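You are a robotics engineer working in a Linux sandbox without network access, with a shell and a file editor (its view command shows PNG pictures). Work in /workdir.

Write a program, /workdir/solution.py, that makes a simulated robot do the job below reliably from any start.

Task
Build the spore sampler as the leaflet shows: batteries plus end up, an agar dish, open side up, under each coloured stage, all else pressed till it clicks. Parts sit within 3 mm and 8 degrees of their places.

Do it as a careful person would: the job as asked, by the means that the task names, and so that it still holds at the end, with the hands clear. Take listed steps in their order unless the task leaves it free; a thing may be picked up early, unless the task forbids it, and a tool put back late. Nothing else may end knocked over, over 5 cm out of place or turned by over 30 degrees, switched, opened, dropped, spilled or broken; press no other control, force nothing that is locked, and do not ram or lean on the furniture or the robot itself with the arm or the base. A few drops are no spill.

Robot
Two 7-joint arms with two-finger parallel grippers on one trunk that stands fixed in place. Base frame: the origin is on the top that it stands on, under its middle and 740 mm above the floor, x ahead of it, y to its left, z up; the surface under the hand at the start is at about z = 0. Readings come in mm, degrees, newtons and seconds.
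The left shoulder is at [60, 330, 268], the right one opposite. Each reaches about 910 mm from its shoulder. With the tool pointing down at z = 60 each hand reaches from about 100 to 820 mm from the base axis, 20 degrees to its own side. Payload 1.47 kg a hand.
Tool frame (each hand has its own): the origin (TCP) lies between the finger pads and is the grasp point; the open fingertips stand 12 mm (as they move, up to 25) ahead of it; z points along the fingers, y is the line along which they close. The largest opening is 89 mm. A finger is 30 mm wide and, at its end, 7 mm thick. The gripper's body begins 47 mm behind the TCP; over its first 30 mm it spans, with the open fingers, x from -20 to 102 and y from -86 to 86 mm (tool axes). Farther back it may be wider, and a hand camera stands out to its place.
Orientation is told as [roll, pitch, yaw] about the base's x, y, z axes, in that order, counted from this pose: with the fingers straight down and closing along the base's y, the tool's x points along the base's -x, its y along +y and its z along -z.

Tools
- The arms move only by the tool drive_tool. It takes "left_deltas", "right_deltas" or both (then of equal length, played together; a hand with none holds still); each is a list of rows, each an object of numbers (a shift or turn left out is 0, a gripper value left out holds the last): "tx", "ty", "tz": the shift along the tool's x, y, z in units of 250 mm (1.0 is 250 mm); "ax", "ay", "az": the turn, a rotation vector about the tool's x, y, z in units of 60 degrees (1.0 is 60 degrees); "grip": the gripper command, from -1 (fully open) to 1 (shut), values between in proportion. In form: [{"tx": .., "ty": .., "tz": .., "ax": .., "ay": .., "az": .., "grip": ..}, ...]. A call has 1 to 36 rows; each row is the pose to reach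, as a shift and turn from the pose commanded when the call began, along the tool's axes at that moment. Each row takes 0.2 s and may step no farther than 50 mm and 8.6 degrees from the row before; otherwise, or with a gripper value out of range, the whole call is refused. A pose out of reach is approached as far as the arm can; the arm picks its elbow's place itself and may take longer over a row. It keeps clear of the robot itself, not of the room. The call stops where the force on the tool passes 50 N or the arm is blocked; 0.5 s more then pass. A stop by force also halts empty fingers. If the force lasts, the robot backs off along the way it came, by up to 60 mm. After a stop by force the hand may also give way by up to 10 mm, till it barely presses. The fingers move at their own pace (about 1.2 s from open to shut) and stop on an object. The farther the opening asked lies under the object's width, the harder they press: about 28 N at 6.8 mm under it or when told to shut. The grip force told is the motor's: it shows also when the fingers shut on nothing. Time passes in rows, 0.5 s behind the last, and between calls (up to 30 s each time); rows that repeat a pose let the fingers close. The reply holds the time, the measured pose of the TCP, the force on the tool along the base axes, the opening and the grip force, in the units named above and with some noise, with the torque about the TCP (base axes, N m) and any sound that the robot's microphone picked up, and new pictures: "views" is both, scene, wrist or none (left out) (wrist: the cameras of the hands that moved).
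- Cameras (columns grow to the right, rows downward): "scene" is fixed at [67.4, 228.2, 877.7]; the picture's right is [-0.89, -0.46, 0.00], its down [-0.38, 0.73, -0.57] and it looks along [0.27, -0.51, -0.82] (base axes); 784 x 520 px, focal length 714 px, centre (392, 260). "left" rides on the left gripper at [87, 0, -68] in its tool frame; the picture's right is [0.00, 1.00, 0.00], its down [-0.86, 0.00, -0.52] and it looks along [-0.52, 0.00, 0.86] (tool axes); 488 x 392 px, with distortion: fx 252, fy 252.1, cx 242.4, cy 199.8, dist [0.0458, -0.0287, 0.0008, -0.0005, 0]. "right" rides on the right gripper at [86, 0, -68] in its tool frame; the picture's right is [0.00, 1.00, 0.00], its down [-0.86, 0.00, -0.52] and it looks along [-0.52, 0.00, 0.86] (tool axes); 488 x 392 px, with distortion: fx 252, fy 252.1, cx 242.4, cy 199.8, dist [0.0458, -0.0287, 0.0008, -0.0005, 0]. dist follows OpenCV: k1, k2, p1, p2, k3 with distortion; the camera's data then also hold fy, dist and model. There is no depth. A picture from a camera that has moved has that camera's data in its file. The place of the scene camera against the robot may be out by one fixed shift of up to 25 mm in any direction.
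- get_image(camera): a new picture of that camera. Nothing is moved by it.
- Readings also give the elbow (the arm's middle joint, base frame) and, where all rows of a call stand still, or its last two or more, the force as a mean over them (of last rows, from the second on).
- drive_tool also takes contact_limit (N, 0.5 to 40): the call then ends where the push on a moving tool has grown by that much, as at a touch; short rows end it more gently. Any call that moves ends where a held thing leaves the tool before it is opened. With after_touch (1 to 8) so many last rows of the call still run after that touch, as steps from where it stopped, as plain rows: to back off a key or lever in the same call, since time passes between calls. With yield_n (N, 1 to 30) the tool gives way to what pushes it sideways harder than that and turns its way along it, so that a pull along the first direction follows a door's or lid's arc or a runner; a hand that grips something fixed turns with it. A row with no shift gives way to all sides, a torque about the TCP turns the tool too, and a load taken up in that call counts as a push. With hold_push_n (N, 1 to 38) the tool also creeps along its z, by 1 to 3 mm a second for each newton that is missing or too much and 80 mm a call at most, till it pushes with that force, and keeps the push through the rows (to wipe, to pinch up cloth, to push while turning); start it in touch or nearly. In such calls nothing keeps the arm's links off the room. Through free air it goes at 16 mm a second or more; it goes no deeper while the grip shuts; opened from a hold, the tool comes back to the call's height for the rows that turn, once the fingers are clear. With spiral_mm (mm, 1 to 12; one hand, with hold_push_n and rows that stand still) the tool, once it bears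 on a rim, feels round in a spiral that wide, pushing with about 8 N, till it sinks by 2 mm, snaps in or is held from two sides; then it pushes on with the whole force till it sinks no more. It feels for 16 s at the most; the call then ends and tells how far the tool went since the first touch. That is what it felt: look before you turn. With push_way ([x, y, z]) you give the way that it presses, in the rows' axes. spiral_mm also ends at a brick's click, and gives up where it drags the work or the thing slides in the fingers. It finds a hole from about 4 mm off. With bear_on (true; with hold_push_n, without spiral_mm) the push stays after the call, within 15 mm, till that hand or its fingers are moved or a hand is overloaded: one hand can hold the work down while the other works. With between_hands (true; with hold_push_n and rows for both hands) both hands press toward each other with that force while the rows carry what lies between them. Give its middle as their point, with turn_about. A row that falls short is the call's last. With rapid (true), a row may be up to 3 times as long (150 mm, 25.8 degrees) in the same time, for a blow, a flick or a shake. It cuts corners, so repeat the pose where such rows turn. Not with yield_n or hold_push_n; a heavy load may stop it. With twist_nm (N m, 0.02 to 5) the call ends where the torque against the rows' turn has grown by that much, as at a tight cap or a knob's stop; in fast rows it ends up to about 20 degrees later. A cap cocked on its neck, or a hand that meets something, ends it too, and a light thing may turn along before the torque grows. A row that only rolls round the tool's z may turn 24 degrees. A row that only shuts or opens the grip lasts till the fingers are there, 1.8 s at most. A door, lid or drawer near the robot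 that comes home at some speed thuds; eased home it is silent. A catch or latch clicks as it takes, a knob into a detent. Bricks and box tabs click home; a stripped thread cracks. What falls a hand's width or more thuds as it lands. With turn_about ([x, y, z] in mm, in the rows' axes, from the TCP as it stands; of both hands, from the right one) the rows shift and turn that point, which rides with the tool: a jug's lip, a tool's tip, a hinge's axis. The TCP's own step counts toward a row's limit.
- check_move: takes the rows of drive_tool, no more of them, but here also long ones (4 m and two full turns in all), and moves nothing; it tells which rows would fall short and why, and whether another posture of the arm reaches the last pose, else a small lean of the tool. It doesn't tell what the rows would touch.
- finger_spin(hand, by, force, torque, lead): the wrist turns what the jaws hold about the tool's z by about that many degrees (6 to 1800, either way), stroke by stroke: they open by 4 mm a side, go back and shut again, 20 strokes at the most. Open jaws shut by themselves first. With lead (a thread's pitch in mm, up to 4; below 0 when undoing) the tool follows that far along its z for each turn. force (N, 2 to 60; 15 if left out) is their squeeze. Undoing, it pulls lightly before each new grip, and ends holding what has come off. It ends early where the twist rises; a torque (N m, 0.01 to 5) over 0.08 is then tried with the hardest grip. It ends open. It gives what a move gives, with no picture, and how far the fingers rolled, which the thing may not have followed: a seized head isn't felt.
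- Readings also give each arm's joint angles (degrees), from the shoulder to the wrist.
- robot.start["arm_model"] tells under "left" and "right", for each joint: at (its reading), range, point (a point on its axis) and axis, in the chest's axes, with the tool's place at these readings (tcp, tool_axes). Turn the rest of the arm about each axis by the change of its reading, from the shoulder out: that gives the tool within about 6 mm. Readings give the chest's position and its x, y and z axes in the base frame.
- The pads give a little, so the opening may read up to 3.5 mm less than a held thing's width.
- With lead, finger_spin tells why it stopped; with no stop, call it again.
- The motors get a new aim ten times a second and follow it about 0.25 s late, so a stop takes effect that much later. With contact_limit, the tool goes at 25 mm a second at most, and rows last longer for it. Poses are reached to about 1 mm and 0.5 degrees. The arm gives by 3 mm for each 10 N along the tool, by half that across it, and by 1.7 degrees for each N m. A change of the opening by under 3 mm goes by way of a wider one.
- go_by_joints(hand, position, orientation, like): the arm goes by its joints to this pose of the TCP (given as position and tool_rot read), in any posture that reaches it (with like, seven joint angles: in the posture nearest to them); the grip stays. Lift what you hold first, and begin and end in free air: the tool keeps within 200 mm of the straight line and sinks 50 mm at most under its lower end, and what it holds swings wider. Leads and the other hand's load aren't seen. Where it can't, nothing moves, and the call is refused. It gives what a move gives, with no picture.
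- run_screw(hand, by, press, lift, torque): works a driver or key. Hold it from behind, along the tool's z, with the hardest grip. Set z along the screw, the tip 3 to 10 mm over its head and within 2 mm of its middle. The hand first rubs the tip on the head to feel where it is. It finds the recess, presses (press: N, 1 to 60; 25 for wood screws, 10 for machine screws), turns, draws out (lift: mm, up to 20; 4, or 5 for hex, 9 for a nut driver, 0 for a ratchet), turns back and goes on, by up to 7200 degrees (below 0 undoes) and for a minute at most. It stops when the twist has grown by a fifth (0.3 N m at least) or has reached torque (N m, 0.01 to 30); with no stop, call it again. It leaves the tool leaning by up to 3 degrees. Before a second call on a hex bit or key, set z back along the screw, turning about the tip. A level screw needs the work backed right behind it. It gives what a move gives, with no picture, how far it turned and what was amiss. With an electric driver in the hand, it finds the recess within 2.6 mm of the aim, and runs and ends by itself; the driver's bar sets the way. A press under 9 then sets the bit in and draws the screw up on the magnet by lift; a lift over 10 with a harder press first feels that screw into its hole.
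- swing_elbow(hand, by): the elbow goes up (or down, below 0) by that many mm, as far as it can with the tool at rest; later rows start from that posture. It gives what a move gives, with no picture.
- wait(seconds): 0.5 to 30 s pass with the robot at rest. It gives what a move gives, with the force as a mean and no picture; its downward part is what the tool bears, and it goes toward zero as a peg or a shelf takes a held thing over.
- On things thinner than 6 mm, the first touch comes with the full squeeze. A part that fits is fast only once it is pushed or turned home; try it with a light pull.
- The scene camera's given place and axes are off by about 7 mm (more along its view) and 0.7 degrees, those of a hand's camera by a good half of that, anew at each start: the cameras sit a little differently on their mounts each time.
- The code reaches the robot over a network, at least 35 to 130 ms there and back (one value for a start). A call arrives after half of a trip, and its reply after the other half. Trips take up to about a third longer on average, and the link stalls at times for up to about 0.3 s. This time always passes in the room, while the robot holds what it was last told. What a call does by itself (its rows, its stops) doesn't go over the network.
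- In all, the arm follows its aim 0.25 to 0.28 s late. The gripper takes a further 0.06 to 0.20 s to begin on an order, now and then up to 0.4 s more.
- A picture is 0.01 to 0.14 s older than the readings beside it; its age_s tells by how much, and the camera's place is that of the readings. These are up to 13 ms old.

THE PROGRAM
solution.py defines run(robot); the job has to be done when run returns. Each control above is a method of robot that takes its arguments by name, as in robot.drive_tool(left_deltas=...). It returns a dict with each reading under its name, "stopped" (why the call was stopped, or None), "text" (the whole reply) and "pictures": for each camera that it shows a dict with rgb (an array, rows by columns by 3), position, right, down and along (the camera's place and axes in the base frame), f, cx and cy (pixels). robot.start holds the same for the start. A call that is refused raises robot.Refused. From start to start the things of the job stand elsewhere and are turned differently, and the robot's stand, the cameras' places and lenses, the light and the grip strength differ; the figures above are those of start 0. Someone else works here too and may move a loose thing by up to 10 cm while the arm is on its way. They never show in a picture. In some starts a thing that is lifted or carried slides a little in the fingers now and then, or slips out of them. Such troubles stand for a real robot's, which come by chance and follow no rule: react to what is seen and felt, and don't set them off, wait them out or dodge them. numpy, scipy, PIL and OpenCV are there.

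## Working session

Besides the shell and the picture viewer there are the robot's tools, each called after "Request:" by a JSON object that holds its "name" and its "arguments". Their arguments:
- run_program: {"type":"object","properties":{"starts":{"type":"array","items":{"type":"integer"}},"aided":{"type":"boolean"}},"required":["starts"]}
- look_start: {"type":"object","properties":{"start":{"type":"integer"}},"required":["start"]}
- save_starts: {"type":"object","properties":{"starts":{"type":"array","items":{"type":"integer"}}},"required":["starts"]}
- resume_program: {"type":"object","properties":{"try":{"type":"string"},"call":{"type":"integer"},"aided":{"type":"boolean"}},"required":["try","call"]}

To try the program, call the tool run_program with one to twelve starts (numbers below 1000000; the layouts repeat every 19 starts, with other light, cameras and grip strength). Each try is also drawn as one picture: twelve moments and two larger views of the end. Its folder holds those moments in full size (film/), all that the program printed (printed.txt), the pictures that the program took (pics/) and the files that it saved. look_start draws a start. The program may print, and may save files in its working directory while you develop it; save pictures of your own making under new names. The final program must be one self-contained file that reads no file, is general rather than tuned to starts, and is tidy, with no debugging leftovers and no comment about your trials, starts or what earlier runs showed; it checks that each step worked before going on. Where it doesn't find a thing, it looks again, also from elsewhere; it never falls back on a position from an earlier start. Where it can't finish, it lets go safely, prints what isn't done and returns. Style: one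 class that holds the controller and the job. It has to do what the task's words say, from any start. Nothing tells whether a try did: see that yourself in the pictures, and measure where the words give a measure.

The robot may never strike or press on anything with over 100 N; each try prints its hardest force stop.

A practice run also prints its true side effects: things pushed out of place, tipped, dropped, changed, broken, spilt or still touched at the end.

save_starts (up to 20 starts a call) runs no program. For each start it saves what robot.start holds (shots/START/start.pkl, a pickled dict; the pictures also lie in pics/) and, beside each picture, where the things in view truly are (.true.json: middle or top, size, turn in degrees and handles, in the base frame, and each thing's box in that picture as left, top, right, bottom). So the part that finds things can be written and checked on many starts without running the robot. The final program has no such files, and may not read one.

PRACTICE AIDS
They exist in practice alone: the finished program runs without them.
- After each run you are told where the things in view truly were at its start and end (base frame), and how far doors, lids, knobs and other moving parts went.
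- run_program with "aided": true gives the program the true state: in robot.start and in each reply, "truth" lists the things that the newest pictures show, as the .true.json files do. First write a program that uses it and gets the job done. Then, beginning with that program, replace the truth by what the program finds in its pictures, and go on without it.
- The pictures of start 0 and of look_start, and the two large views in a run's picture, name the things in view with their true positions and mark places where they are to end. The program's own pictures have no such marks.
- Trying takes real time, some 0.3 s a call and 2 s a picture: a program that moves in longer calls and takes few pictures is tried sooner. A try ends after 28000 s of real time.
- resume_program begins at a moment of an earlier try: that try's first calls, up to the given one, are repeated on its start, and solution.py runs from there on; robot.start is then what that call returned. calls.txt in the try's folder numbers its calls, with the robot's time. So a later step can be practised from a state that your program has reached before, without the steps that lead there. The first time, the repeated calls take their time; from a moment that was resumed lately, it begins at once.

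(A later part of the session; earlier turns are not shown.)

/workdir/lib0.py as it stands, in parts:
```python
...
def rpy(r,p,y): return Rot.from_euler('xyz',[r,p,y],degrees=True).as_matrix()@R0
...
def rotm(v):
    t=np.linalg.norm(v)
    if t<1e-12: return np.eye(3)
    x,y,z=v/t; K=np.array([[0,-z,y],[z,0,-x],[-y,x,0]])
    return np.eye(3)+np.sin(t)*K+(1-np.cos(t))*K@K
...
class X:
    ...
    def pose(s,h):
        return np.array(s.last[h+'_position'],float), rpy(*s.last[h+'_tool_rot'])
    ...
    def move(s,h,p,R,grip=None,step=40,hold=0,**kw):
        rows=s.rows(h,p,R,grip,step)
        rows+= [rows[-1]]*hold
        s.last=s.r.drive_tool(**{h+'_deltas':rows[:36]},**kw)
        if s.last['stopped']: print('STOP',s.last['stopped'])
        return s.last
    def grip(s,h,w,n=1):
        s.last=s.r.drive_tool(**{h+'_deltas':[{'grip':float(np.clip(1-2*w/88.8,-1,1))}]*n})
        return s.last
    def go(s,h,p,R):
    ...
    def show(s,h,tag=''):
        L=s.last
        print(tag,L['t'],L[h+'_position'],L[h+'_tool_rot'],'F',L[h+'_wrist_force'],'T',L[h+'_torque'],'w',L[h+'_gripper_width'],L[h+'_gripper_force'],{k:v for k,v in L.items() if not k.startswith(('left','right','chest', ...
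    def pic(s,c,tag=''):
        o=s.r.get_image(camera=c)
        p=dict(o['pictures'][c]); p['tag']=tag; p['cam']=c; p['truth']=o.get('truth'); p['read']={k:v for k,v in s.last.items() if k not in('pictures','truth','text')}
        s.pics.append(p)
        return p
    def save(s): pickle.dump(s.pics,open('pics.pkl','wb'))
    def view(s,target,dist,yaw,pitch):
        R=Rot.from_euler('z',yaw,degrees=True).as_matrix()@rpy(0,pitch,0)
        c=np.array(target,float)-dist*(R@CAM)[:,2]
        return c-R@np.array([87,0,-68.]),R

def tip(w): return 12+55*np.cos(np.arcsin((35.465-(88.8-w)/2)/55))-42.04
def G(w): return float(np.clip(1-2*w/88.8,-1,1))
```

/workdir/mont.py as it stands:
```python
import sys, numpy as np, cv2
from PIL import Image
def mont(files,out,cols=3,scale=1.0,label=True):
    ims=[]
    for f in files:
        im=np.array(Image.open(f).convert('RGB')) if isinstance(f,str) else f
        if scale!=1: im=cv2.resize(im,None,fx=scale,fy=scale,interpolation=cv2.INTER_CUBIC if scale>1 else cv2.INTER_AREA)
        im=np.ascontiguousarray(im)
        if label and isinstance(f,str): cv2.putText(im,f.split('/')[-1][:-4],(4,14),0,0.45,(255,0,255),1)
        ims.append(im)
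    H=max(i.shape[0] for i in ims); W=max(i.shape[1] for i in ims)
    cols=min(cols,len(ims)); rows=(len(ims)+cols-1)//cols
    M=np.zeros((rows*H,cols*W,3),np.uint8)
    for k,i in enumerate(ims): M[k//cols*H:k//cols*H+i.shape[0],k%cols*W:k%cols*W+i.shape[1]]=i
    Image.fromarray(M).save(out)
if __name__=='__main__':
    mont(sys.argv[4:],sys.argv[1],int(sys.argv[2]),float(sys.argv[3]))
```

```bash
cd /workdir; cat runs/004*/printed.txt | cut -c1-260
```

```text
batt at 10.4 [332.3, -338.5, 75.5] [-0.1, -0.1, 44.6] F [-0.5, -0.9, -0.2] T [0.01, -0.01, 0.03] w 41.5 0.1 {'stopped': None}
batt grip 11.9 [333.1, -338.5, 75.9] [-0.2, -0.1, 44.6] F [0.5, 1.0, -0.7] T [-0.02, 0.0, -0.02] w 25.6 25.2 {'stopped': None}
batt above 18.6 [409.6, -146.4, 134.2] [0.1, 0.0, 89.9] F [-0.1, -0.3, -0.6] T [-0.02, 0.01, 0.04] w 25.6 24.3 {'stopped': None}
STOP stopped in row 26 (right hand): the force on the tool changed by as much as was asked; the commanded pose now lies on the row's line, as far along as the tool got
batt touch 24.4 [409.4, -146.0, 88.1] [-0.3, 0.2, 90.0] F [-0.7, -0.7, 0.6] T [0.03, -0.01, 0.0] w 25.6 25.2 {'stopped': "stopped in row 26 (right hand): the force on the tool changed by as much as was asked; the commanded pose now lies on the row's line, as f
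   foot z 21.290425936020256
batt open 25.8 [409.3, -146.0, 88.1] [-0.3, 0.2, 90.0] F [-0.6, 0.0, 0.1] T [0.0, -0.04, 0.03] w 35.6 0.0 {'stopped': None}
   TRUTH [('sampler battery', [410.0, -146.0, 46.0], [21.0, 71.0], 0, [26.0, 26.0, 50.0])]
batt at 31.0 [418.1, -252.3, 74.8] [0.0, 0.0, 30.0] F [-0.3, -0.1, -0.8] T [-0.03, -0.01, 0.01] w 41.5 0.1 {'stopped': None}
batt grip 32.5 [418.1, -252.7, 75.0] [0.1, -0.2, 29.9] F [0.1, 0.0, 1.7] T [-0.03, 0.04, -0.01] w 26.1 25.0 {'stopped': None}
batt above 37.9 [377.3, -146.1, 133.7] [0.0, 0.0, 89.9] F [0.5, -0.3, -0.8] T [-0.02, 0.05, 0.01] w 26.1 24.8 {'stopped': None}
STOP stopped in row 23 (right hand): the force on the tool changed by as much as was asked; the commanded pose now lies on the row's line, as far along as the tool got
batt touch 43.2 [377.0, -144.8, 91.9] [0.0, 0.0, 89.9] F [0.8, 0.8, 0.2] T [-0.02, 0.03, -0.02] w 26.1 25.6 {'stopped': "stopped in row 23 (right hand): the force on the tool changed by as much as was asked; the commanded pose now lies on the row's line, as fa
   foot z 25.090425936020267
batt open 44.5 [377.5, -144.5, 93.6] [-0.1, 0.0, 89.9] F [-0.8, 0.6, 2.2] T [-0.03, -0.05, -0.03] w 35.7 0.1 {'stopped': None}
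   TRUTH [('sampler battery', [377.0, -145.0, 46.0], [21.0, 71.0], 0, [26.0, 26.0, 50.0])]
cover at 49.9 [339.5, -254.9, 51.3] [-0.6, -0.3, 53.0] F [-1.5, 0.5, 30.3] T [-0.2, 0.2, 0.19] w 61.1 10.5 {'stopped': None}
cover grip 53.0 [340.9, -254.2, 55.7] [-0.5, -0.5, 52.9] F [1.7, 0.1, 26.1] T [-0.33, 0.35, -0.01] w 4.0 2.4 {'stopped': None}
STOP stopped in row 3 (right hand): the held thing left the tool; the commanded pose is now the measured one
cover above 62.9 [393.6, -145.5, 110.0] [-0.2, 0.0, -0.1] F [0.2, 0.3, 0.9] T [-0.01, 0.01, 0.02] w 0.1 19.6 {'stopped': None}
STOP stopped in row 10 (right hand): the force on the tool changed by as much as was asked; the commanded pose now lies on the row's line, as far along as the tool got
cover touch 65.5 [392.7, -146.0, 94.9] [-0.3, 0.1, -0.1] F [0.1, -0.6, 0.6] T [-0.01, -0.01, 0.02] w 0.1 19.1 {'stopped': "stopped in row 10 (right hand): the force on the tool changed by as much as was asked; the commanded pose now lies on the row's line, as 
   foot z 66.16964780662116
cover press8 67.7 [393.2, -145.8, 94.9] [-0.2, 0.0, 0.0] F [-1.9, -0.3, 7.8] T [-0.01, 0.08, 0.0] w 0.1 18.4 {'stopped': None}
   foot z 66.16964780662116
cover press16 69.9 [393.3, -146.0, 95.1] [-0.1, -0.1, 0.1] F [-4.2, -2.5, 14.7] T [-0.06, 0.19, 0.03] w 0.1 19.2 {'stopped': None}
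   foot z 66.36964780662115
cover press25 72.2 [393.6, -146.0, 95.0] [-0.1, -0.1, 0.2] F [-8.1, -4.8, 24.5] T [-0.11, 0.23, 0.06] w 0.1 19.1 {'stopped': None}
   foot z 66.26964780662115
cover open 74.8 [393.5, -146.2, 95.3] [-0.1, 0.0, 0.1] F [-0.3, 0.0, 0.6] T [0.0, 0.01, 0.01] w 50.6 0.0 {'stopped': None}
   TRUTH []
agar at 85.5 [494.1, -305.6, 39.8] [0.0, 0.0, 20.1] F [0.2, 0.0, -0.2] T [0.01, 0.02, -0.03] w 54.9 0.0 {'stopped': None}
agar grip 87.0 [494.0, -305.4, 39.6] [0.0, 0.0, 20.1] F [-0.5, 0.2, -0.5] T [-0.04, 0.01, -0.01] w 37.9 25.3 {'stopped': None}
agar above 94.0 [393.3, -75.2, 101.4] [0.1, 0.0, 90.0] F [0.4, 0.5, 0.0] T [0.01, 0.03, 0.0] w 37.9 25.3 {'stopped': None}
STOP stopped in row 10 (right hand): the force on the tool changed by as much as was asked; the commanded pose now lies on the row's line, as far along as the tool got
agar touch 96.8 [393.4, -74.1, 85.8] [0.1, 0.0, 90.0] F [-0.6, -1.4, 0.5] T [-0.02, -0.01, 0.03] w 37.9 25.4 {'stopped': "stopped in row 10 (right hand): the force on the tool changed by as much as was asked; the commanded pose now lies on the row's line, as f
   foot z 55.36425753173932
agar open 98.1 [393.4, -74.1, 85.8] [0.1, 0.1, 90.0] F [-0.1, 0.3, -0.6] T [-0.01, 0.01, 0.0] w 49.5 0.0 {'stopped': None}
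   TRUTH [('agar dish', [393.0, -74.0, 63.0], [55.0, 70.0], 0, [39.0, 39.0, 15.0])]
purple at 111.1 [363.7, 114.4, 36.1] [0.0, 0.0, -45.0] F [-0.4, 0.4, -0.2] T [0.03, -0.02, -0.03] w 71.8 0.0 {'stopped': None}
purple grip 113.2 [363.8, 114.4, 35.6] [0.2, -0.5, -45.0] F [-0.3, 0.7, 0.3] T [-0.03, 0.03, -0.01] w 55.9 24.5 {'stopped': None}
purple above 118.5 [392.8, -75.7, 106.2] [0.2, 0.1, -90.0] F [0.1, 0.1, -0.5] T [-0.01, 0.02, 0.01] w 55.9 24.7 {'stopped': None}
STOP stopped in row 15 (left hand): the force on the tool changed by as much as was asked; the commanded pose now lies on the row's line, as far along as the tool got
purple touch 122.2 [393.1, -76.0, 81.6] [0.2, 0.0, -90.0] F [0.9, -1.1, -2.6] T [-0.1, 0.04, 0.03] w 55.9 24.6 {'stopped': "stopped in row 15 (left hand): the force on the tool changed by as much as was asked; the commanded pose now lies on the row's line, as 
   foot z 56.05002253344163
purple press8 124.5 [393.1, -76.0, 81.6] [0.2, 0.0, -90.0] F [-1.6, 2.7, 8.6] T [0.06, 0.1, -0.02] w 55.9 24.9 {'stopped': None}
   foot z 56.05002253344163
purple press16 126.7 [393.1, -76.2, 81.3] [0.2, 0.0, -90.0] F [-3.5, 6.2, 15.1] T [0.1, 0.13, 0.01] w 55.9 24.2 {'stopped': None}
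   foot z 55.75002253344163
purple press25 128.9 [393.2, -77.5, 77.0] [0.0, -0.1, -90.2] F [-7.5, 7.6, 24.8] T [0.32, 0.3, -0.22] w 55.9 24.3 {'stopped': None}
   foot z 51.45002253344163
purple open 130.6 [392.9, -77.5, 77.0] [0.0, -0.1, -90.1] F [0.1, 0.8, -0.1] T [0.0, -0.02, 0.0] w 66.0 0.0 {'stopped': None, 'heard': 'pop'}
   TRUTH [('purple jet stage', [393.0, -75.0, 69.0], [55.0, 82.0], 0, [56.0, 56.0, 27.0])]
```

```bash
cd /workdir; python3 - <<'E'
import pickle
from mont import *
P=pickle.load(open('runs/004_start2/pics.pkl','rb'))
print([(i,p['tag']) for i,p in enumerate(P)])
mont([P[i]['rgb'][140:392,122:362] for i in (5,6,7,8,16,17,18,19,21,22,23,24)],'tmp/a.png',4,1.6)
E
```

```text
[(0, 'batt_open'), (1, 'batt_held'), (2, 'batt_above'), (3, 'batt_in'), (4, 'batt_done'), (5, 'batt_open'), (6, 'batt_held'), (7, 'batt_above'), (8, 'batt_in'), (9, 'batt_done'), (10, 'cover_open'), (11, 'cover_held'), (12, 'cover_above'), (13, 'cover_in'), (14, 'cover_done'), (15, 'agar_open'), (16, 'agar_held'), (17, 'agar_above'), (18, 'agar_in'), (19, 'agar_done'), (20, 'purple_open'), (21, 'purple_held'), (22, 'purple_above'), (23, 'purple_in'), (24, 'purple_done')]
```

View /workdir/tmp/a.png

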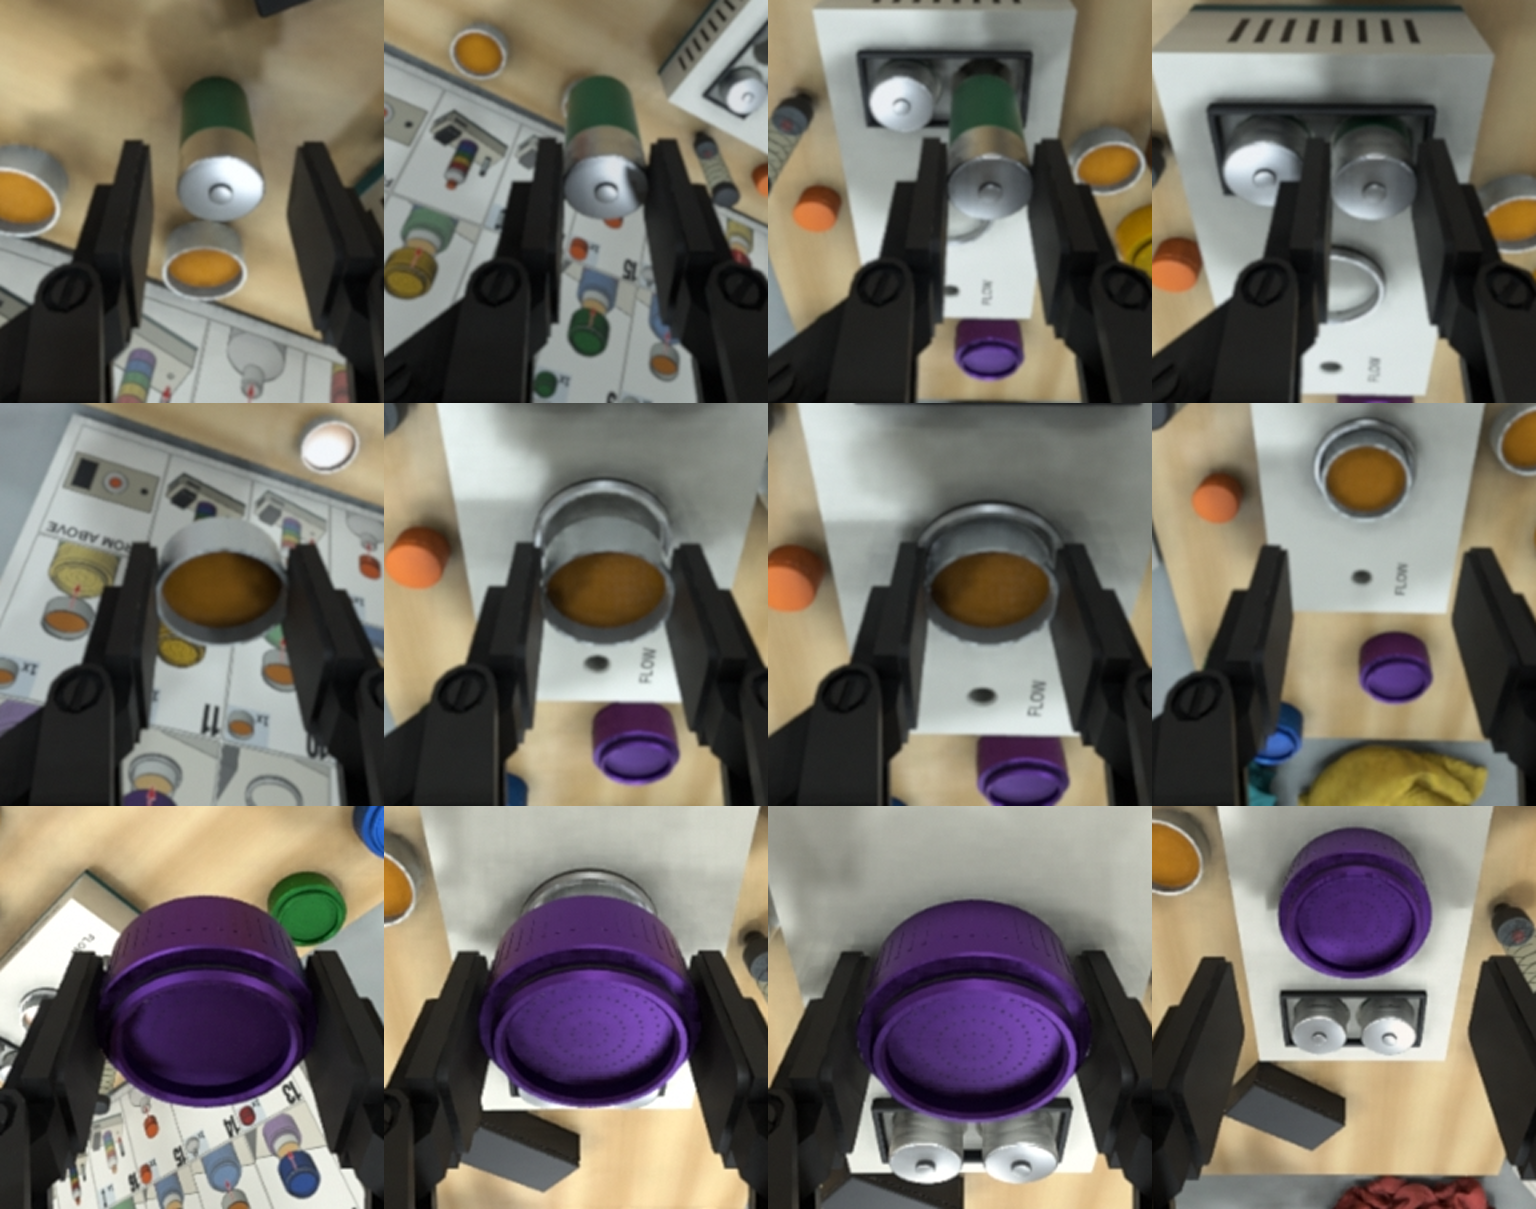

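```bash
cd /workdir; python3 - <<'E'
s=open('/workdir/lib0.py').read()
a=s.index("        print(tag,L['t']"); b=s.index("    def pic(")
s=s[:a]+"        print(tag,L[h+'_position'],L[h+'_tool_rot'],'F',L[h+'_wrist_force'],'T',L[h+'_torque'],'w',L[h+'_gripper_width'],L[h+'_gripper_force'],L.get('heard',''),(L['stopped'] or '')[:0 if 'as was asked' in (L['stopped'] or '') else 300],'STOP' if L['stopped'] else '')\n"+s[b:]
s=s.replace("        if s.last['stopped']: print('STOP',s.last['stopped'])\n        return s.last","        return s.last")
s+='''
def pick(x,h,c,foot,w,up,yaw,tag):
    R=rpy(0,0,yaw); z=foot+up+tip(w)
    x.go(h,[c[0],c[1],280],R)
    x.move(h,[c[0],c[1],z+60],R,grip=G(min(88,w+16)))
    x.move(h,[c[0],c[1],z+20],R,step=20)
    x.move(h,[c[0],c[1],z],R,step=5,contact_limit=6)
    x.pic(h,tag+'_open')
    x.grip(h,0); x.show(h,tag+' grip')
    off=x.pose(h)[0][2]-foot
    x.move(h,[c[0],c[1],280],R); x.pic(h,tag+'_held')
    return off
def above(x,h,c,z,yaw):
    R=rpy(0,0,yaw)
    x.go(h,[c[0],c[1],max(280,z+50)],R)
    x.move(h,[c[0],c[1],z+15],R); x.move(h,[c[0],c[1],z],R)
def step(x,h,dz,n=1,hold=2,**kw):
    rows=[{'tz':dz*(i+1)/n/250} for i in range(n)]
    x.last=x.r.drive_tool(**{h+'_deltas':rows+rows[-1:]*hold},**kw)
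def truth(x,h,name,c):
    p=x.pic(h,name+'_done')
    print('   TRUTH',[(t['name'],t['centre'],t['foot_top_z'],t['tilt'],t['size'],t['yaw']) for t in p['truth'] if name in t['name'] and abs(t['centre'][0]-c[0])<30 and abs(t['centre'][1]-c[1])<30])
'''
open('/workdir/lib0.py','w').write(s)
E
cat lib0.py > solution.py; cat >> solution.py <<'E'
def run(robot):
    x=X(robot); h='left'; R=rpy(0,0,-90); C=[393,-75]
    x.move(h,[393,-75,100],R,grip=G(70));x.move(h,[393,-75,82],R,step=5); x.grip(h,0); x.show(h,'regrip')
    for i in range(4): step(x,h,-0.7); x.show(h,'pull')
    for i in range(9):
        step(x,h,0.7); x.show(h,'push')
    for i in range(9):
        step(x,h,-0.7); x.show(h,'pull')
    step(x,h,8,8,0,contact_limit=8); x.show(h,'back')
    x.grip(h,66); x.show(h,'open'); step(x,h,-120,3); truth(x,h,'purple',C)
    x.go('left',[300,300,300],rpy(0,0,0)); h='right'
    o=pick(x,h,[347,-277],9,41,5,-38,'cover'); above(x,h,[393,-146],55+o+20,90); x.pic(h,'cover_above')
    step(x,h,14,7,0,contact_limit=4); x.show(h,'cover %.1f'%o)
    for i in range(12):
        step(x,h,0.7); x.show(h,'push')
        if x.last['right_wrist_force'][2]>12: break
    x.pic(h,'cover_in')
    x.grip(h,52); x.show(h,'open'); step(x,h,-100,3); truth(x,h,'cover',[393,-146])
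    x.save()
E
```

```text
(no output)
```

Request:
{"name": "resume_program", "arguments": {"try": "004_start2", "call": 88, "aided": true}}

```text
start 2: the program ran to its end; ended at 209 s after 55 calls; force stops 0; side effects: none; picture: runs/005_start2/film.png
truly, at the start (base frame, mm): sampler base middle [393.0, -80.0, 35.0], turned -90.0 degrees; agar dish middle [493.0, -213.0, 17.0], turned -157.0 degrees; agar dish middle [494.0, -305.0, 17.0], turned 31.0 degrees; agar dish middle [157.0, -78.0, 8.0], turned -65.0 degrees; agar dish middle [302.0, -75.0, 17.0], turned 19.0 degrees; agar dish middle [127.0, -252.0, 8.0], turned -121.0 degrees; sampler battery middle [334.0, -339.0, 34.0], turned 29.0 degrees; sampler battery middle [418.0, -253.0, 34.0], turned -40.0 degrees; purple jet stage middle [364.0, 116.0, 23.0], turned 136.0 degrees; blue jet stage middle [468.0, 205.0, 23.0], turned -90.0 degrees; green jet stage middle [483.0, 115.0, 23.0], turned -90.0 degrees; yellow jet stage middle [253.0, -8.0, 23.0], turned 178.0 degrees; red jet stage middle [212.0, 194.0, 23.0], turned -116.0 degrees; inlet cone middle [177.0, 110.0, 27.0], turned -84.0 degrees; dust cap middle [479.0, -34.0, 17.0], turned -66.0 degrees; flow meter middle [475.0, -112.0, 47.0], turned -107.0 degrees
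truly, at the end (base frame, mm): sampler base middle [393.0, -80.0, 35.0], turned -90.0 degrees; agar dish middle [493.0, -213.0, 17.0], turned -157.0 degrees; agar dish middle [157.0, -78.0, 8.0], turned -65.0 degrees; agar dish middle [302.0, -75.0, 17.0], turned 19.0 degrees; agar dish middle [127.0, -252.0, 8.0], turned -121.0 degrees; sampler battery middle [410.0, -146.0, 46.0], turned 75.0 degrees; sampler battery middle [378.0, -146.0, 46.0], turned 18.0 degrees; purple jet stage middle [393.0, -75.0, 69.0], turned 91.0 degrees; blue jet stage middle [468.0, 205.0, 23.0], turned -90.0 degrees; green jet stage middle [483.0, 115.0, 23.0], turned -90.0 degrees; yellow jet stage middle [253.0, -8.0, 23.0], turned 178.0 degrees; red jet stage middle [212.0, 194.0, 23.0], turned -116.0 degrees; inlet cone middle [177.0, 110.0, 27.0], turned -84.0 degrees; dust cap middle [479.0, -34.0, 17.0], turned -66.0 degrees; flow meter middle [475.0, -112.0, 47.0], turned -107.0 degrees; battery cover middle [386.0, -217.0, 41.0], turned 0.0 degrees
5, 5.1] T [-0.02, -0.06, -0.06] w 56.1 24.2   
push [393.3, -74.7, 81.3] [0.0, -0.2, -90.0] F [-1.4, 3.3, 4.8] T [0.02, -0.06, -0.06] w 56.1 24.3   
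pull [393.3, -74.7, 81.3] [0.0, -0.2, -90.0] F [-1.4, 3.9, 5.5] T [0.04, -0.03, -0.08] w 56.1 23.7   
pull [393.3, -74.7, 81.3] [0.0, -0.2, -90.0] F [-0.8, 2.5, 3.9] T [0.01, -0.03, -0.04] w 56.1 24.4   
pull [393.3, -74.7, 81.3] [0.0, -0.2, -90.0] F [0.2, 1.5, 0.4] T [-0.02, -0.03, -0.07] w 56.1 24.5   
pull [393.3, -74.7, 81.3] [0.0, -0.2, -90.0] F [1.3, 2.5, -1.3] T [-0.05, -0.1, -0.02] w 56.1 24.5   
pull [393.3, -74.8, 81.3] [0.0, -0.2, -90.0] F [1.4, 2.5, -1.0] T [0.02, -0.05, -0.04] w 56.1 24.4   
pull [393.2, -74.8, 81.4] [0.0, -0.2, -90.0] F [3.3, 1.7, -3.7] T [-0.02, -0.08, -0.02] w 56.1 24.3   
pull [393.2, -74.8, 81.4] [0.0, -0.2, -90.0] F [2.6, 1.5, -2.8] T [0.02, -0.12, 0.03] w 56.1 24.3   
pull [393.2, -74.8, 81.4] [0.0, -0.2, -90.0] F [2.8, 0.4, -5.9] T [-0.05, -0.12, -0.01] w 56.1 24.7   
pull [393.2, -74.8, 81.4] [0.0, -0.2, -90.0] F [4.1, 0.5, -7.1] T [-0.03, -0.15, -0.01] w 56.1 24.0   
back [393.2, -74.8, 81.3] [0.0, -0.2, -90.0] F [-0.2, 1.0, -0.1] T [0.04, -0.03, -0.01] w 56.1 24.8   STOP
open [392.9, -75.1, 81.4] [0.0, -0.2, -90.0] F [0.4, -1.4, 0.0] T [0.01, 0.05, 0.0] w 66.1 0.0   
   TRUTH [('purple jet stage', [393.0, -75.0, 69.0], [55.0, 82.0], 0, [56.0, 56.0, 27.0], 91.0)]
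cover grip [347.8, -277.5, 37.5] [0.2, -0.3, -38.4] F [0.0, -0.6, 0.0] T [-0.02, -0.03, 0.01] w 43.2 24.7   
cover 28.5 [393.7, -145.1, 99.2] [0.0, 0.1, 90.1] F [-0.5, -0.1, 1.0] T [-0.01, -0.01, -0.01] w 43.2 24.5   STOP
push [393.7, -145.1, 99.2] [0.0, 0.1, 90.1] F [0.6, 0.3, 0.0] T [-0.02, 0.04, -0.02] w 43.2 24.3   
push [393.6, -145.1, 99.1] [0.0, 0.0, 90.1] F [-0.3, 0.3, 4.3] T [0.01, 0.06, 0.03] w 43.2 24.4   
push [393.6, -145.0, 99.1] [0.0, 0.0, 90.1] F [0.4, -0.4, 4.2] T [0.0, 0.09, 0.0] w 43.2 24.6   
push [393.8, -145.2, 99.1] [0.1, 0.0, 90.1] F [-1.4, 1.0, 6.7] T [0.04, 0.14, 0.01] w 43.2 24.6   
push [393.9, -145.3, 99.1] [0.1, 0.0, 90.1] F [-0.9, 0.7, 6.3] T [0.02, 0.11, 0.0] w 43.2 24.8   
push [393.9, -145.1, 99.0] [0.0, 0.0, 90.1] F [-0.9, 0.1, 8.9] T [0.01, 0.14, -0.01] w 43.2 24.7   
push [394.1, -145.0, 99.0] [0.0, 0.0, 90.1] F [-0.1, -0.4, 10.7] T [0.01, 0.17, 0.03] w 43.2 23.9   
push [394.2, -144.9, 99.0] [0.0, 0.0, 90.1] F [-2.6, -1.2, 13.3] T [-0.04, 0.26, 0.0] w 43.2 24.4   
open [393.8, -145.1, 99.0] [0.1, 0.1, 90.1] F [0.2, 0.0, -0.7] T [-0.01, 0.02, -0.01] w 51.8 0.1   
   TRUTH []
```

```bash
cd /workdir; head -26 runs/005*/printed.txt | cut -c1-200
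```

```text
regrip [393.0, -74.9, 82.4] [-0.1, -0.3, -90.0] F [-0.4, 0.3, -0.1] T [0.01, 0.02, -0.03] w 56.1 24.2   
pull [392.9, -74.8, 83.1] [-0.1, -0.2, -90.0] F [0.3, 0.7, 0.6] T [-0.01, 0.01, 0.01] w 56.1 24.4   
pull [393.1, -74.8, 83.3] [-0.1, -0.2, -90.0] F [1.3, 0.5, 0.0] T [-0.01, 0.0, 0.01] w 56.1 24.9   
pull [392.9, -74.6, 84.0] [-0.1, -0.2, -90.0] F [-0.3, 1.1, 0.4] T [0.0, -0.02, -0.01] w 56.1 24.4   
pull [393.0, -74.7, 84.9] [-0.1, -0.3, -90.0] F [1.4, 0.4, 0.2] T [-0.02, 0.01, 0.0] w 56.1 24.2   
push [393.0, -74.7, 84.9] [-0.1, -0.2, -90.0] F [0.3, -0.3, -0.2] T [0.02, 0.02, 0.0] w 56.1 24.2   
push [393.8, -75.0, 83.6] [-0.1, -0.2, -90.0] F [-1.2, 0.6, -0.5] T [0.01, -0.03, 0.01] w 56.1 24.0   
push [393.8, -75.1, 83.7] [-0.1, -0.2, -90.0] F [-0.5, 0.0, -1.1] T [0.05, -0.01, -0.01] w 56.1 24.7   
push [393.5, -75.0, 82.6] [-0.1, -0.2, -90.0] F [-0.2, -0.8, 0.5] T [0.01, 0.05, 0.03] w 56.1 24.0   
push [393.6, -75.1, 82.3] [-0.1, -0.3, -90.0] F [-1.4, 0.1, 1.4] T [0.01, 0.0, 0.01] w 56.1 24.6   
push [393.5, -75.0, 82.3] [-0.1, -0.3, -90.0] F [1.2, -0.2, 3.1] T [-0.02, 0.01, 0.02] w 56.1 24.4   
push [393.3, -74.7, 81.3] [0.0, -0.2, -90.0] F [-2.0, 1.5, 3.5] T [0.02, -0.06, 0.04] w 56.1 24.8 snap  
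push [393.3, -74.7, 81.3] [0.0, -0.2, -90.0] F [-0.6, 3.5, 5.1] T [-0.02, -0.06, -0.06] w 56.1 24.2   
push [393.3, -74.7, 81.3] [0.0, -0.2, -90.0] F [-1.4, 3.3, 4.8] T [0.02, -0.06, -0.06] w 56.1 24.3   
pull [393.3, -74.7, 81.3] [0.0, -0.2, -90.0] F [-1.4, 3.9, 5.5] T [0.04, -0.03, -0.08] w 56.1 23.7   
pull [393.3, -74.7, 81.3] [0.0, -0.2, -90.0] F [-0.8, 2.5, 3.9] T [0.01, -0.03, -0.04] w 56.1 24.4   
pull [393.3, -74.7, 81.3] [0.0, -0.2, -90.0] F [0.2, 1.5, 0.4] T [-0.02, -0.03, -0.07] w 56.1 24.5   
pull [393.3, -74.7, 81.3] [0.0, -0.2, -90.0] F [1.3, 2.5, -1.3] T [-0.05, -0.1, -0.02] w 56.1 24.5   
pull [393.3, -74.8, 81.3] [0.0, -0.2, -90.0] F [1.4, 2.5, -1.0] T [0.02, -0.05, -0.04] w 56.1 24.4   
pull [393.2, -74.8, 81.4] [0.0, -0.2, -90.0] F [3.3, 1.7, -3.7] T [-0.02, -0.08, -0.02] w 56.1 24.3   
pull [393.2, -74.8, 81.4] [0.0, -0.2, -90.0] F [2.6, 1.5, -2.8] T [0.02, -0.12, 0.03] w 56.1 24.3   
pull [393.2, -74.8, 81.4] [0.0, -0.2, -90.0] F [2.8, 0.4, -5.9] T [-0.05, -0.12, -0.01] w 56.1 24.7   
pull [393.2, -74.8, 81.4] [0.0, -0.2, -90.0] F [4.1, 0.5, -7.1] T [-0.03, -0.15, -0.01] w 56.1 24.0   
back [393.2, -74.8, 81.3] [0.0, -0.2, -90.0] F [-0.2, 1.0, -0.1] T [0.04, -0.03, -0.01] w 56.1 24.8   STOP
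open [392.9, -75.1, 81.4] [0.0, -0.2, -90.0] F [0.4, -1.4, 0.0] T [0.01, 0.05, 0.0] w 66.1 0.0   
   TRUTH [('purple jet stage', [393.0, -75.0, 69.0], [55.0, 82.0], 0, [56.0, 56.0, 27.0], 91.0)]
```

```bash
cd /workdir
cat >> lib0.py <<'E'
def seat(x,h,off,tag,w,lead=20):
    step(x,h,lead+4,(lead+4)//2,0,contact_limit=3); x.show(h,tag+' touch foot %.1f'%(x.pose(h)[0][2]-off))
    snap='heard' in x.last
    for i in range(14):
        if snap or x.last[h+'_wrist_force'][2]>14: break
        step(x,h,0.8); snap='heard' in x.last
        if snap or i%3==2: x.show(h,' push foot %.1f'%(x.pose(h)[0][2]-off))
    x.pic(h,tag+'_in')
    x.grip(h,w+10); x.show(h,' open'); step(x,h,-70,3)
E
cat lib0.py > solution.py; cat >> solution.py <<'E'
def run(robot):
    x=X(robot); C=[393,-75]; h='right'
    o=pick(x,h,[493,-213],9,39,6.5,0,'agar'); above(x,h,C,77+o+20,45); x.pic(h,'agar_above')
    step(x,h,24,12,0,contact_limit=3); x.show(h,'agar foot %.1f'%(x.pose(h)[0][2]-o)); x.grip(h,49); step(x,h,-70,3); truth(x,h,'agar',C)
    x.go('right',[300,-400,300],rpy(0,0,0)); h='left'; z=77
    for name,c,yaw,d in [('blue',[468,205],-90,(0,0)),('green',[483,115],0,(1,0)),('yellow',[253,-8],-45,(0,1.5)),('red',[212,194],-45,(-2,0))]:
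        o=pick(x,h,c,9,56,4,yaw,name); above(x,h,np.add(C,d),z+o+20,-20); x.pic(h,name+'_above')
        seat(x,h,o,name,56); truth(x,h,name,C); z+=22
    R=rpy(0,-16,0); ax=-R[:,2]; c=np.array([177,110,27.]); p=c+ax*(20-9+25)
    R=R@rotm(np.array([0,0,np.radians(90)]))
    x.go(h,[177,110,280],rpy(0,0,-90)); x.move(h,p+ax*70,R,grip=G(40)); x.pic(h,'cone_pre'); x.move(h,p,R,step=5,contact_limit=6); x.pic(h,'cone_open'); x.grip(h,0); x.show(h,'cone grip')
    x.move(h,p+ax*30,R); x.move(h,[177,110,280],rpy(0,0,-90)); x.pic(h,'cone_held'); o=56
    above(x,h,C,z+o+20,-20); seat(x,h,o,'cone',21); truth(x,h,'cone',C)
    x.go(h,[400,100,340],rpy(0,0,-20))
    x.save()
E
```

```text
(no output)
```

Request:
{"name": "resume_program", "arguments": {"try": "005_start2", "call": 143, "aided": true}}

```text
start 2: the program ran to its end; ended at 369 s after 106 calls; force stops 0; side effects: none; picture: runs/006_start2/film.png
truly, at the start (base frame, mm): sampler base middle [393.0, -80.0, 35.0], turned -90.0 degrees; agar dish middle [493.0, -213.0, 17.0], turned -157.0 degrees; agar dish middle [494.0, -305.0, 17.0], turned 31.0 degrees; agar dish middle [157.0, -78.0, 8.0], turned -65.0 degrees; agar dish middle [302.0, -75.0, 17.0], turned 19.0 degrees; agar dish middle [127.0, -252.0, 8.0], turned -121.0 degrees; sampler battery middle [334.0, -339.0, 34.0], turned 29.0 degrees; sampler battery middle [418.0, -253.0, 34.0], turned -40.0 degrees; purple jet stage middle [364.0, 116.0, 23.0], turned 136.0 degrees; blue jet stage middle [468.0, 205.0, 23.0], turned -90.0 degrees; green jet stage middle [483.0, 115.0, 23.0], turned -90.0 degrees; yellow jet stage middle [253.0, -8.0, 23.0], turned 178.0 degrees; red jet stage middle [212.0, 194.0, 23.0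], turned -116.0 degrees; inlet cone middle [177.0, 110.0, 27.0], turned -84.0 degrees; dust cap middle [479.0, -34.0, 17.0], turned -66.0 degrees; flow meter middle [475.0, -112.0, 47.0], turned -107.0 degrees
truly, at the end (base frame, mm): sampler base middle [393.0, -80.0, 35.0], turned -90.0 degrees; agar dish middle [157.0, -78.0, 8.0], turned -65.0 degrees; agar dish middle [302.0, -75.0, 17.0], turned 19.0 degrees; agar dish middle [127.0, -252.0, 8.0], turned -121.0 degrees; sampler battery middle [410.0, -146.0, 46.0], turned 75.0 degrees; sampler battery middle [378.0, -146.0, 46.0], turned 18.0 degrees; purple jet stage middle [393.0, -75.0, 69.0], turned 91.0 degrees; blue jet stage middle [393.0, -75.0, 91.0], turned -20.0 degrees; green jet stage middle [393.0, -75.0, 113.0], turned -110.0 degrees; yellow jet stage middle [393.0, -75.0, 135.0], turned -157.0 degrees; red jet stage middle [393.0, -75.0, 157.0], turned -91.0 degrees; inlet cone middle [393.0, -75.0, 186.0], turned -11.0 degrees; dust cap middle [479.0, -34.0, 17.0], turned -66.0 degrees; flow meter middle [475.0, -112.0, 47.0], turned -107.0 degrees; battery cover middle [409.0, -222.0, 20.0], turned 4.0 degrees; red long-sleeved top middle [450.0, -498.0, 28.0]
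02] w 38.8 24.2   
agar foot 77.4 [392.9, -74.2, 106.8] [0.0, 0.0, 45.0] F [0.7, -0.8, 0.8] T [-0.01, 0.02, -0.01] w 38.8 24.6   STOP
   TRUTH [('agar dish', [393.0, -74.0, 85.0], [77.0, 92.0], 0, [39.0, 39.0, 15.0], -112.0)]
blue grip [469.1, 204.5, 34.3] [-0.1, 0.0, -90.0] F [0.2, 0.3, -0.8] T [0.01, -0.03, 0.04] w 55.8 24.4   
blue touch foot 77.4 [393.4, -75.2, 102.7] [0.1, 0.0, -20.2] F [1.8, -0.6, -1.9] T [-0.09, -0.01, 0.0] w 55.8 24.2 snap  STOP
 open [393.3, -75.2, 103.6] [0.1, 0.0, -20.2] F [0.1, -0.1, 0.7] T [-0.03, 0.0, -0.02] w 66.1 0.0   
   TRUTH [('blue jet stage', [393.0, -75.0, 91.0], [77.0, 104.0], 0, [56.0, 56.0, 27.0], -20.0)]
green grip [482.9, 114.3, 35.4] [0.2, 0.1, 0.0] F [-1.8, 0.6, 0.5] T [0.01, 0.0, 0.05] w 55.9 24.0   
green touch foot 100.4 [393.0, -75.3, 126.8] [0.1, 0.0, -20.0] F [0.0, 1.2, -0.5] T [0.0, 0.01, 0.01] w 55.9 24.4   STOP
 push foot 99.2 [392.7, -75.0, 125.6] [0.2, 0.1, -20.0] F [-0.8, 1.1, 3.7] T [0.07, 0.03, 0.0] w 55.9 24.6 snap  
 open [392.6, -74.9, 125.5] [0.1, 0.0, -20.0] F [0.2, -0.3, 0.2] T [0.04, 0.01, 0.01] w 66.0 0.1   
   TRUTH [('green jet stage', [393.0, -75.0, 113.0], [99.0, 126.0], 0, [56.0, 56.0, 27.0], -110.0)]
yellow grip [252.3, -7.6, 34.8] [-0.2, -0.3, -45.0] F [1.0, 0.4, 1.1] T [-0.02, 0.0, 0.02] w 56.2 24.3   
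yellow touch foot 121.5 [393.1, -74.5, 147.3] [0.1, 0.0, -20.0] F [0.7, -1.1, -2.0] T [-0.11, 0.03, -0.03] w 56.2 24.7 snap, pop  STOP
 open [393.3, -73.5, 148.4] [0.1, 0.0, -20.0] F [0.7, -0.5, -0.7] T [0.0, 0.02, -0.01] w 66.1 0.0   
   TRUTH [('yellow jet stage', [393.0, -74.0, 135.0], [121.0, 148.0], 0, [56.0, 56.0, 27.0], -157.0)]
red grip [212.2, 193.5, 34.3] [-0.2, -0.1, -45.0] F [-0.3, -1.0, -0.3] T [0.0, -0.02, 0.0] w 56.0 24.4   
red touch foot 143.6 [392.5, -75.2, 168.9] [0.1, -0.1, -20.0] F [1.5, -0.2, -1.8] T [-0.06, -0.08, 0.02] w 56.0 24.3 snap  STOP
 open [391.5, -74.7, 169.8] [0.1, -0.1, -20.0] F [-0.4, -0.3, 0.4] T [-0.02, 0.0, 0.01] w 65.9 0.1   
   TRUTH [('red jet stage', [393.0, -74.0, 157.0], [143.0, 170.0], 0, [56.0, 56.0, 27.0], -91.0)]
cone grip [166.4, 110.5, 61.0] [16.3, 0.0, -90.3] F [0.2, -0.4, 0.1] T [0.0, -0.02, -0.01] w 19.8 25.3   
cone touch foot 166.6 [393.1, -74.0, 222.6] [0.1, -0.1, -19.8] F [0.9, 0.5, -1.7] T [0.04, -0.05, -0.01] w 19.5 25.0 snap  STOP
 open [392.9, -75.0, 223.7] [0.1, -0.1, -19.8] F [0.4, 0.4, -0.1] T [0.01, 0.03, 0.0] w 31.0 0.0   
   TRUTH [('inlet cone', [393.0, -75.0, 186.0], [166.0, 206.0], 0, [56.0, 56.0, 40.0], -11.0)]
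```

```bash
cd /workdir; head -16 runs/006*/printed.txt | cut -c1-200
```

```text
agar grip [492.6, -213.3, 38.4] [0.2, -0.1, 0.0] F [0.7, 0.6, 0.1] T [0.04, 0.02, -0.02] w 38.8 24.2   
agar foot 77.4 [392.9, -74.2, 106.8] [0.0, 0.0, 45.0] F [0.7, -0.8, 0.8] T [-0.01, 0.02, -0.01] w 38.8 24.6   STOP
   TRUTH [('agar dish', [393.0, -74.0, 85.0], [77.0, 92.0], 0, [39.0, 39.0, 15.0], -112.0)]
blue grip [469.1, 204.5, 34.3] [-0.1, 0.0, -90.0] F [0.2, 0.3, -0.8] T [0.01, -0.03, 0.04] w 55.8 24.4   
blue touch foot 77.4 [393.4, -75.2, 102.7] [0.1, 0.0, -20.2] F [1.8, -0.6, -1.9] T [-0.09, -0.01, 0.0] w 55.8 24.2 snap  STOP
 open [393.3, -75.2, 103.6] [0.1, 0.0, -20.2] F [0.1, -0.1, 0.7] T [-0.03, 0.0, -0.02] w 66.1 0.0   
   TRUTH [('blue jet stage', [393.0, -75.0, 91.0], [77.0, 104.0], 0, [56.0, 56.0, 27.0], -20.0)]
green grip [482.9, 114.3, 35.4] [0.2, 0.1, 0.0] F [-1.8, 0.6, 0.5] T [0.01, 0.0, 0.05] w 55.9 24.0   
green touch foot 100.4 [393.0, -75.3, 126.8] [0.1, 0.0, -20.0] F [0.0, 1.2, -0.5] T [0.0, 0.01, 0.01] w 55.9 24.4   STOP
 push foot 99.2 [392.7, -75.0, 125.6] [0.2, 0.1, -20.0] F [-0.8, 1.1, 3.7] T [0.07, 0.03, 0.0] w 55.9 24.6 snap  
 open [392.6, -74.9, 125.5] [0.1, 0.0, -20.0] F [0.2, -0.3, 0.2] T [0.04, 0.01, 0.01] w 66.0 0.1   
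   TRUTH [('green jet stage', [393.0, -75.0, 113.0], [99.0, 126.0], 0, [56.0, 56.0, 27.0], -110.0)]
yellow grip [252.3, -7.6, 34.8] [-0.2, -0.3, -45.0] F [1.0, 0.4, 1.1] T [-0.02, 0.0, 0.02] w 56.2 24.3   
yellow touch foot 121.5 [393.1, -74.5, 147.3] [0.1, 0.0, -20.0] F [0.7, -1.1, -2.0] T [-0.11, 0.03, -0.03] w 56.2 24.7 snap, pop  STOP
 open [393.3, -73.5, 148.4] [0.1, 0.0, -20.0] F [0.7, -0.5, -0.7] T [0.0, 0.02, -0.01] w 66.1 0.0   
   TRUTH [('yellow jet stage', [393.0, -74.0, 135.0], [121.0, 148.0], 0, [56.0, 56.0, 27.0], -157.0)]
```

```bash
cd /workdir
cat lib0.py > solution.py; cat >> solution.py <<'E'
def pull(x,h):
    z=x.pose(h)[0][2]
    for i in range(14):
        step(x,h,-1.0); F=x.last[h+'_wrist_force'][2]
        x.show(h,'  pull %.1f'%(x.pose(h)[0][2]-z))
        if 'heard' in x.last or x.pose(h)[0][2]-z>2: break
def run(robot):
    x=X(robot); C=[393,-75]; h='left'
    R=rpy(0,0,180)
    x.go(h,[479,-20,320],rpy(0,0,-170)); x.move(h,[479,-34,300],R,grip=G(42)); x.move(h,[479,-34,80],R,step=10,contact_limit=6); x.show(h,'cap pre')
    x.move(h,[479,-34,9+5+25],R,step=5,contact_limit=6); x.pic(h,'cap_open'); x.grip(h,0); x.show(h,'cap grip'); o=x.pose(h)[0][2]-9
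    x.move(h,[479,-34,300],R); x.pic(h,'cap_held')
    above(x,h,C,194+o+24,-90); x.pic(h,'cap_above'); seat(x,h,o,'cap',27,24); truth(x,h,'cap',C)
    x.move(h,[393,-75,330],rpy(0,0,-90))
    x.go(h,[475,-112,320],rpy(0,0,-170)); x.move(h,[475,-112,300],R,grip=G(36)); x.move(h,[475,-112,140],R,step=10,contact_limit=6);x.show(h,'flow pre');  x.pic(h,'flow_pre')
    x.move(h,[475,-112,84-12+25],R,step=5,contact_limit=6); x.pic(h,'flow_open'); x.grip(h,0); x.show(h,'flow grip'); o=x.pose(h)[0][2]-9
    x.move(h,[475,-112,330],R); x.pic(h,'flow_held')
    x.go(h,[393,-6,330],rpy(0,0,-90)); x.move(h,[393,-6,55+o+25],rpy(0,0,-90),step=10,contact_limit=6); x.move(h,[393,-6,55+o+10],rpy(0,0,-90)); x.pic(h,'flow_above')
    seat(x,h,o,'flow',19,22); truth(x,h,'flow',[393,-6])
    step(x,h,70,7); x.grip(h,0); pull(x,h); step(x,h,12,12,0,contact_limit=8);x.show(h,'back'); x.grip(h,30); step(x,h,-150,5)
    x.go(h,[300,150,300],rpy(0,0,0))
    # the other hand looks at this one
    p,R=x.view([300,150,380],260,90,-59); print(p); x.go('right',[300,-300,380],rpy(0,0,45));x.go('right',p,R)
    for yaw,w in((0,88.8),(-90,88.8),(-90,56),(-90,26)):
        x.go(h,[300,150,300],rpy(0,0,yaw)); x.grip(h,w); x.pic('right','hand')
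    x.go(h,[350,400,300],rpy(0,0,0))
    for yaw in(150,-150):
        p,R=x.view([40,0,60],330,yaw,-15); x.go('right',p,R); x.pic('right','stand')
    x.save()
E
```

```text
(no output)
```

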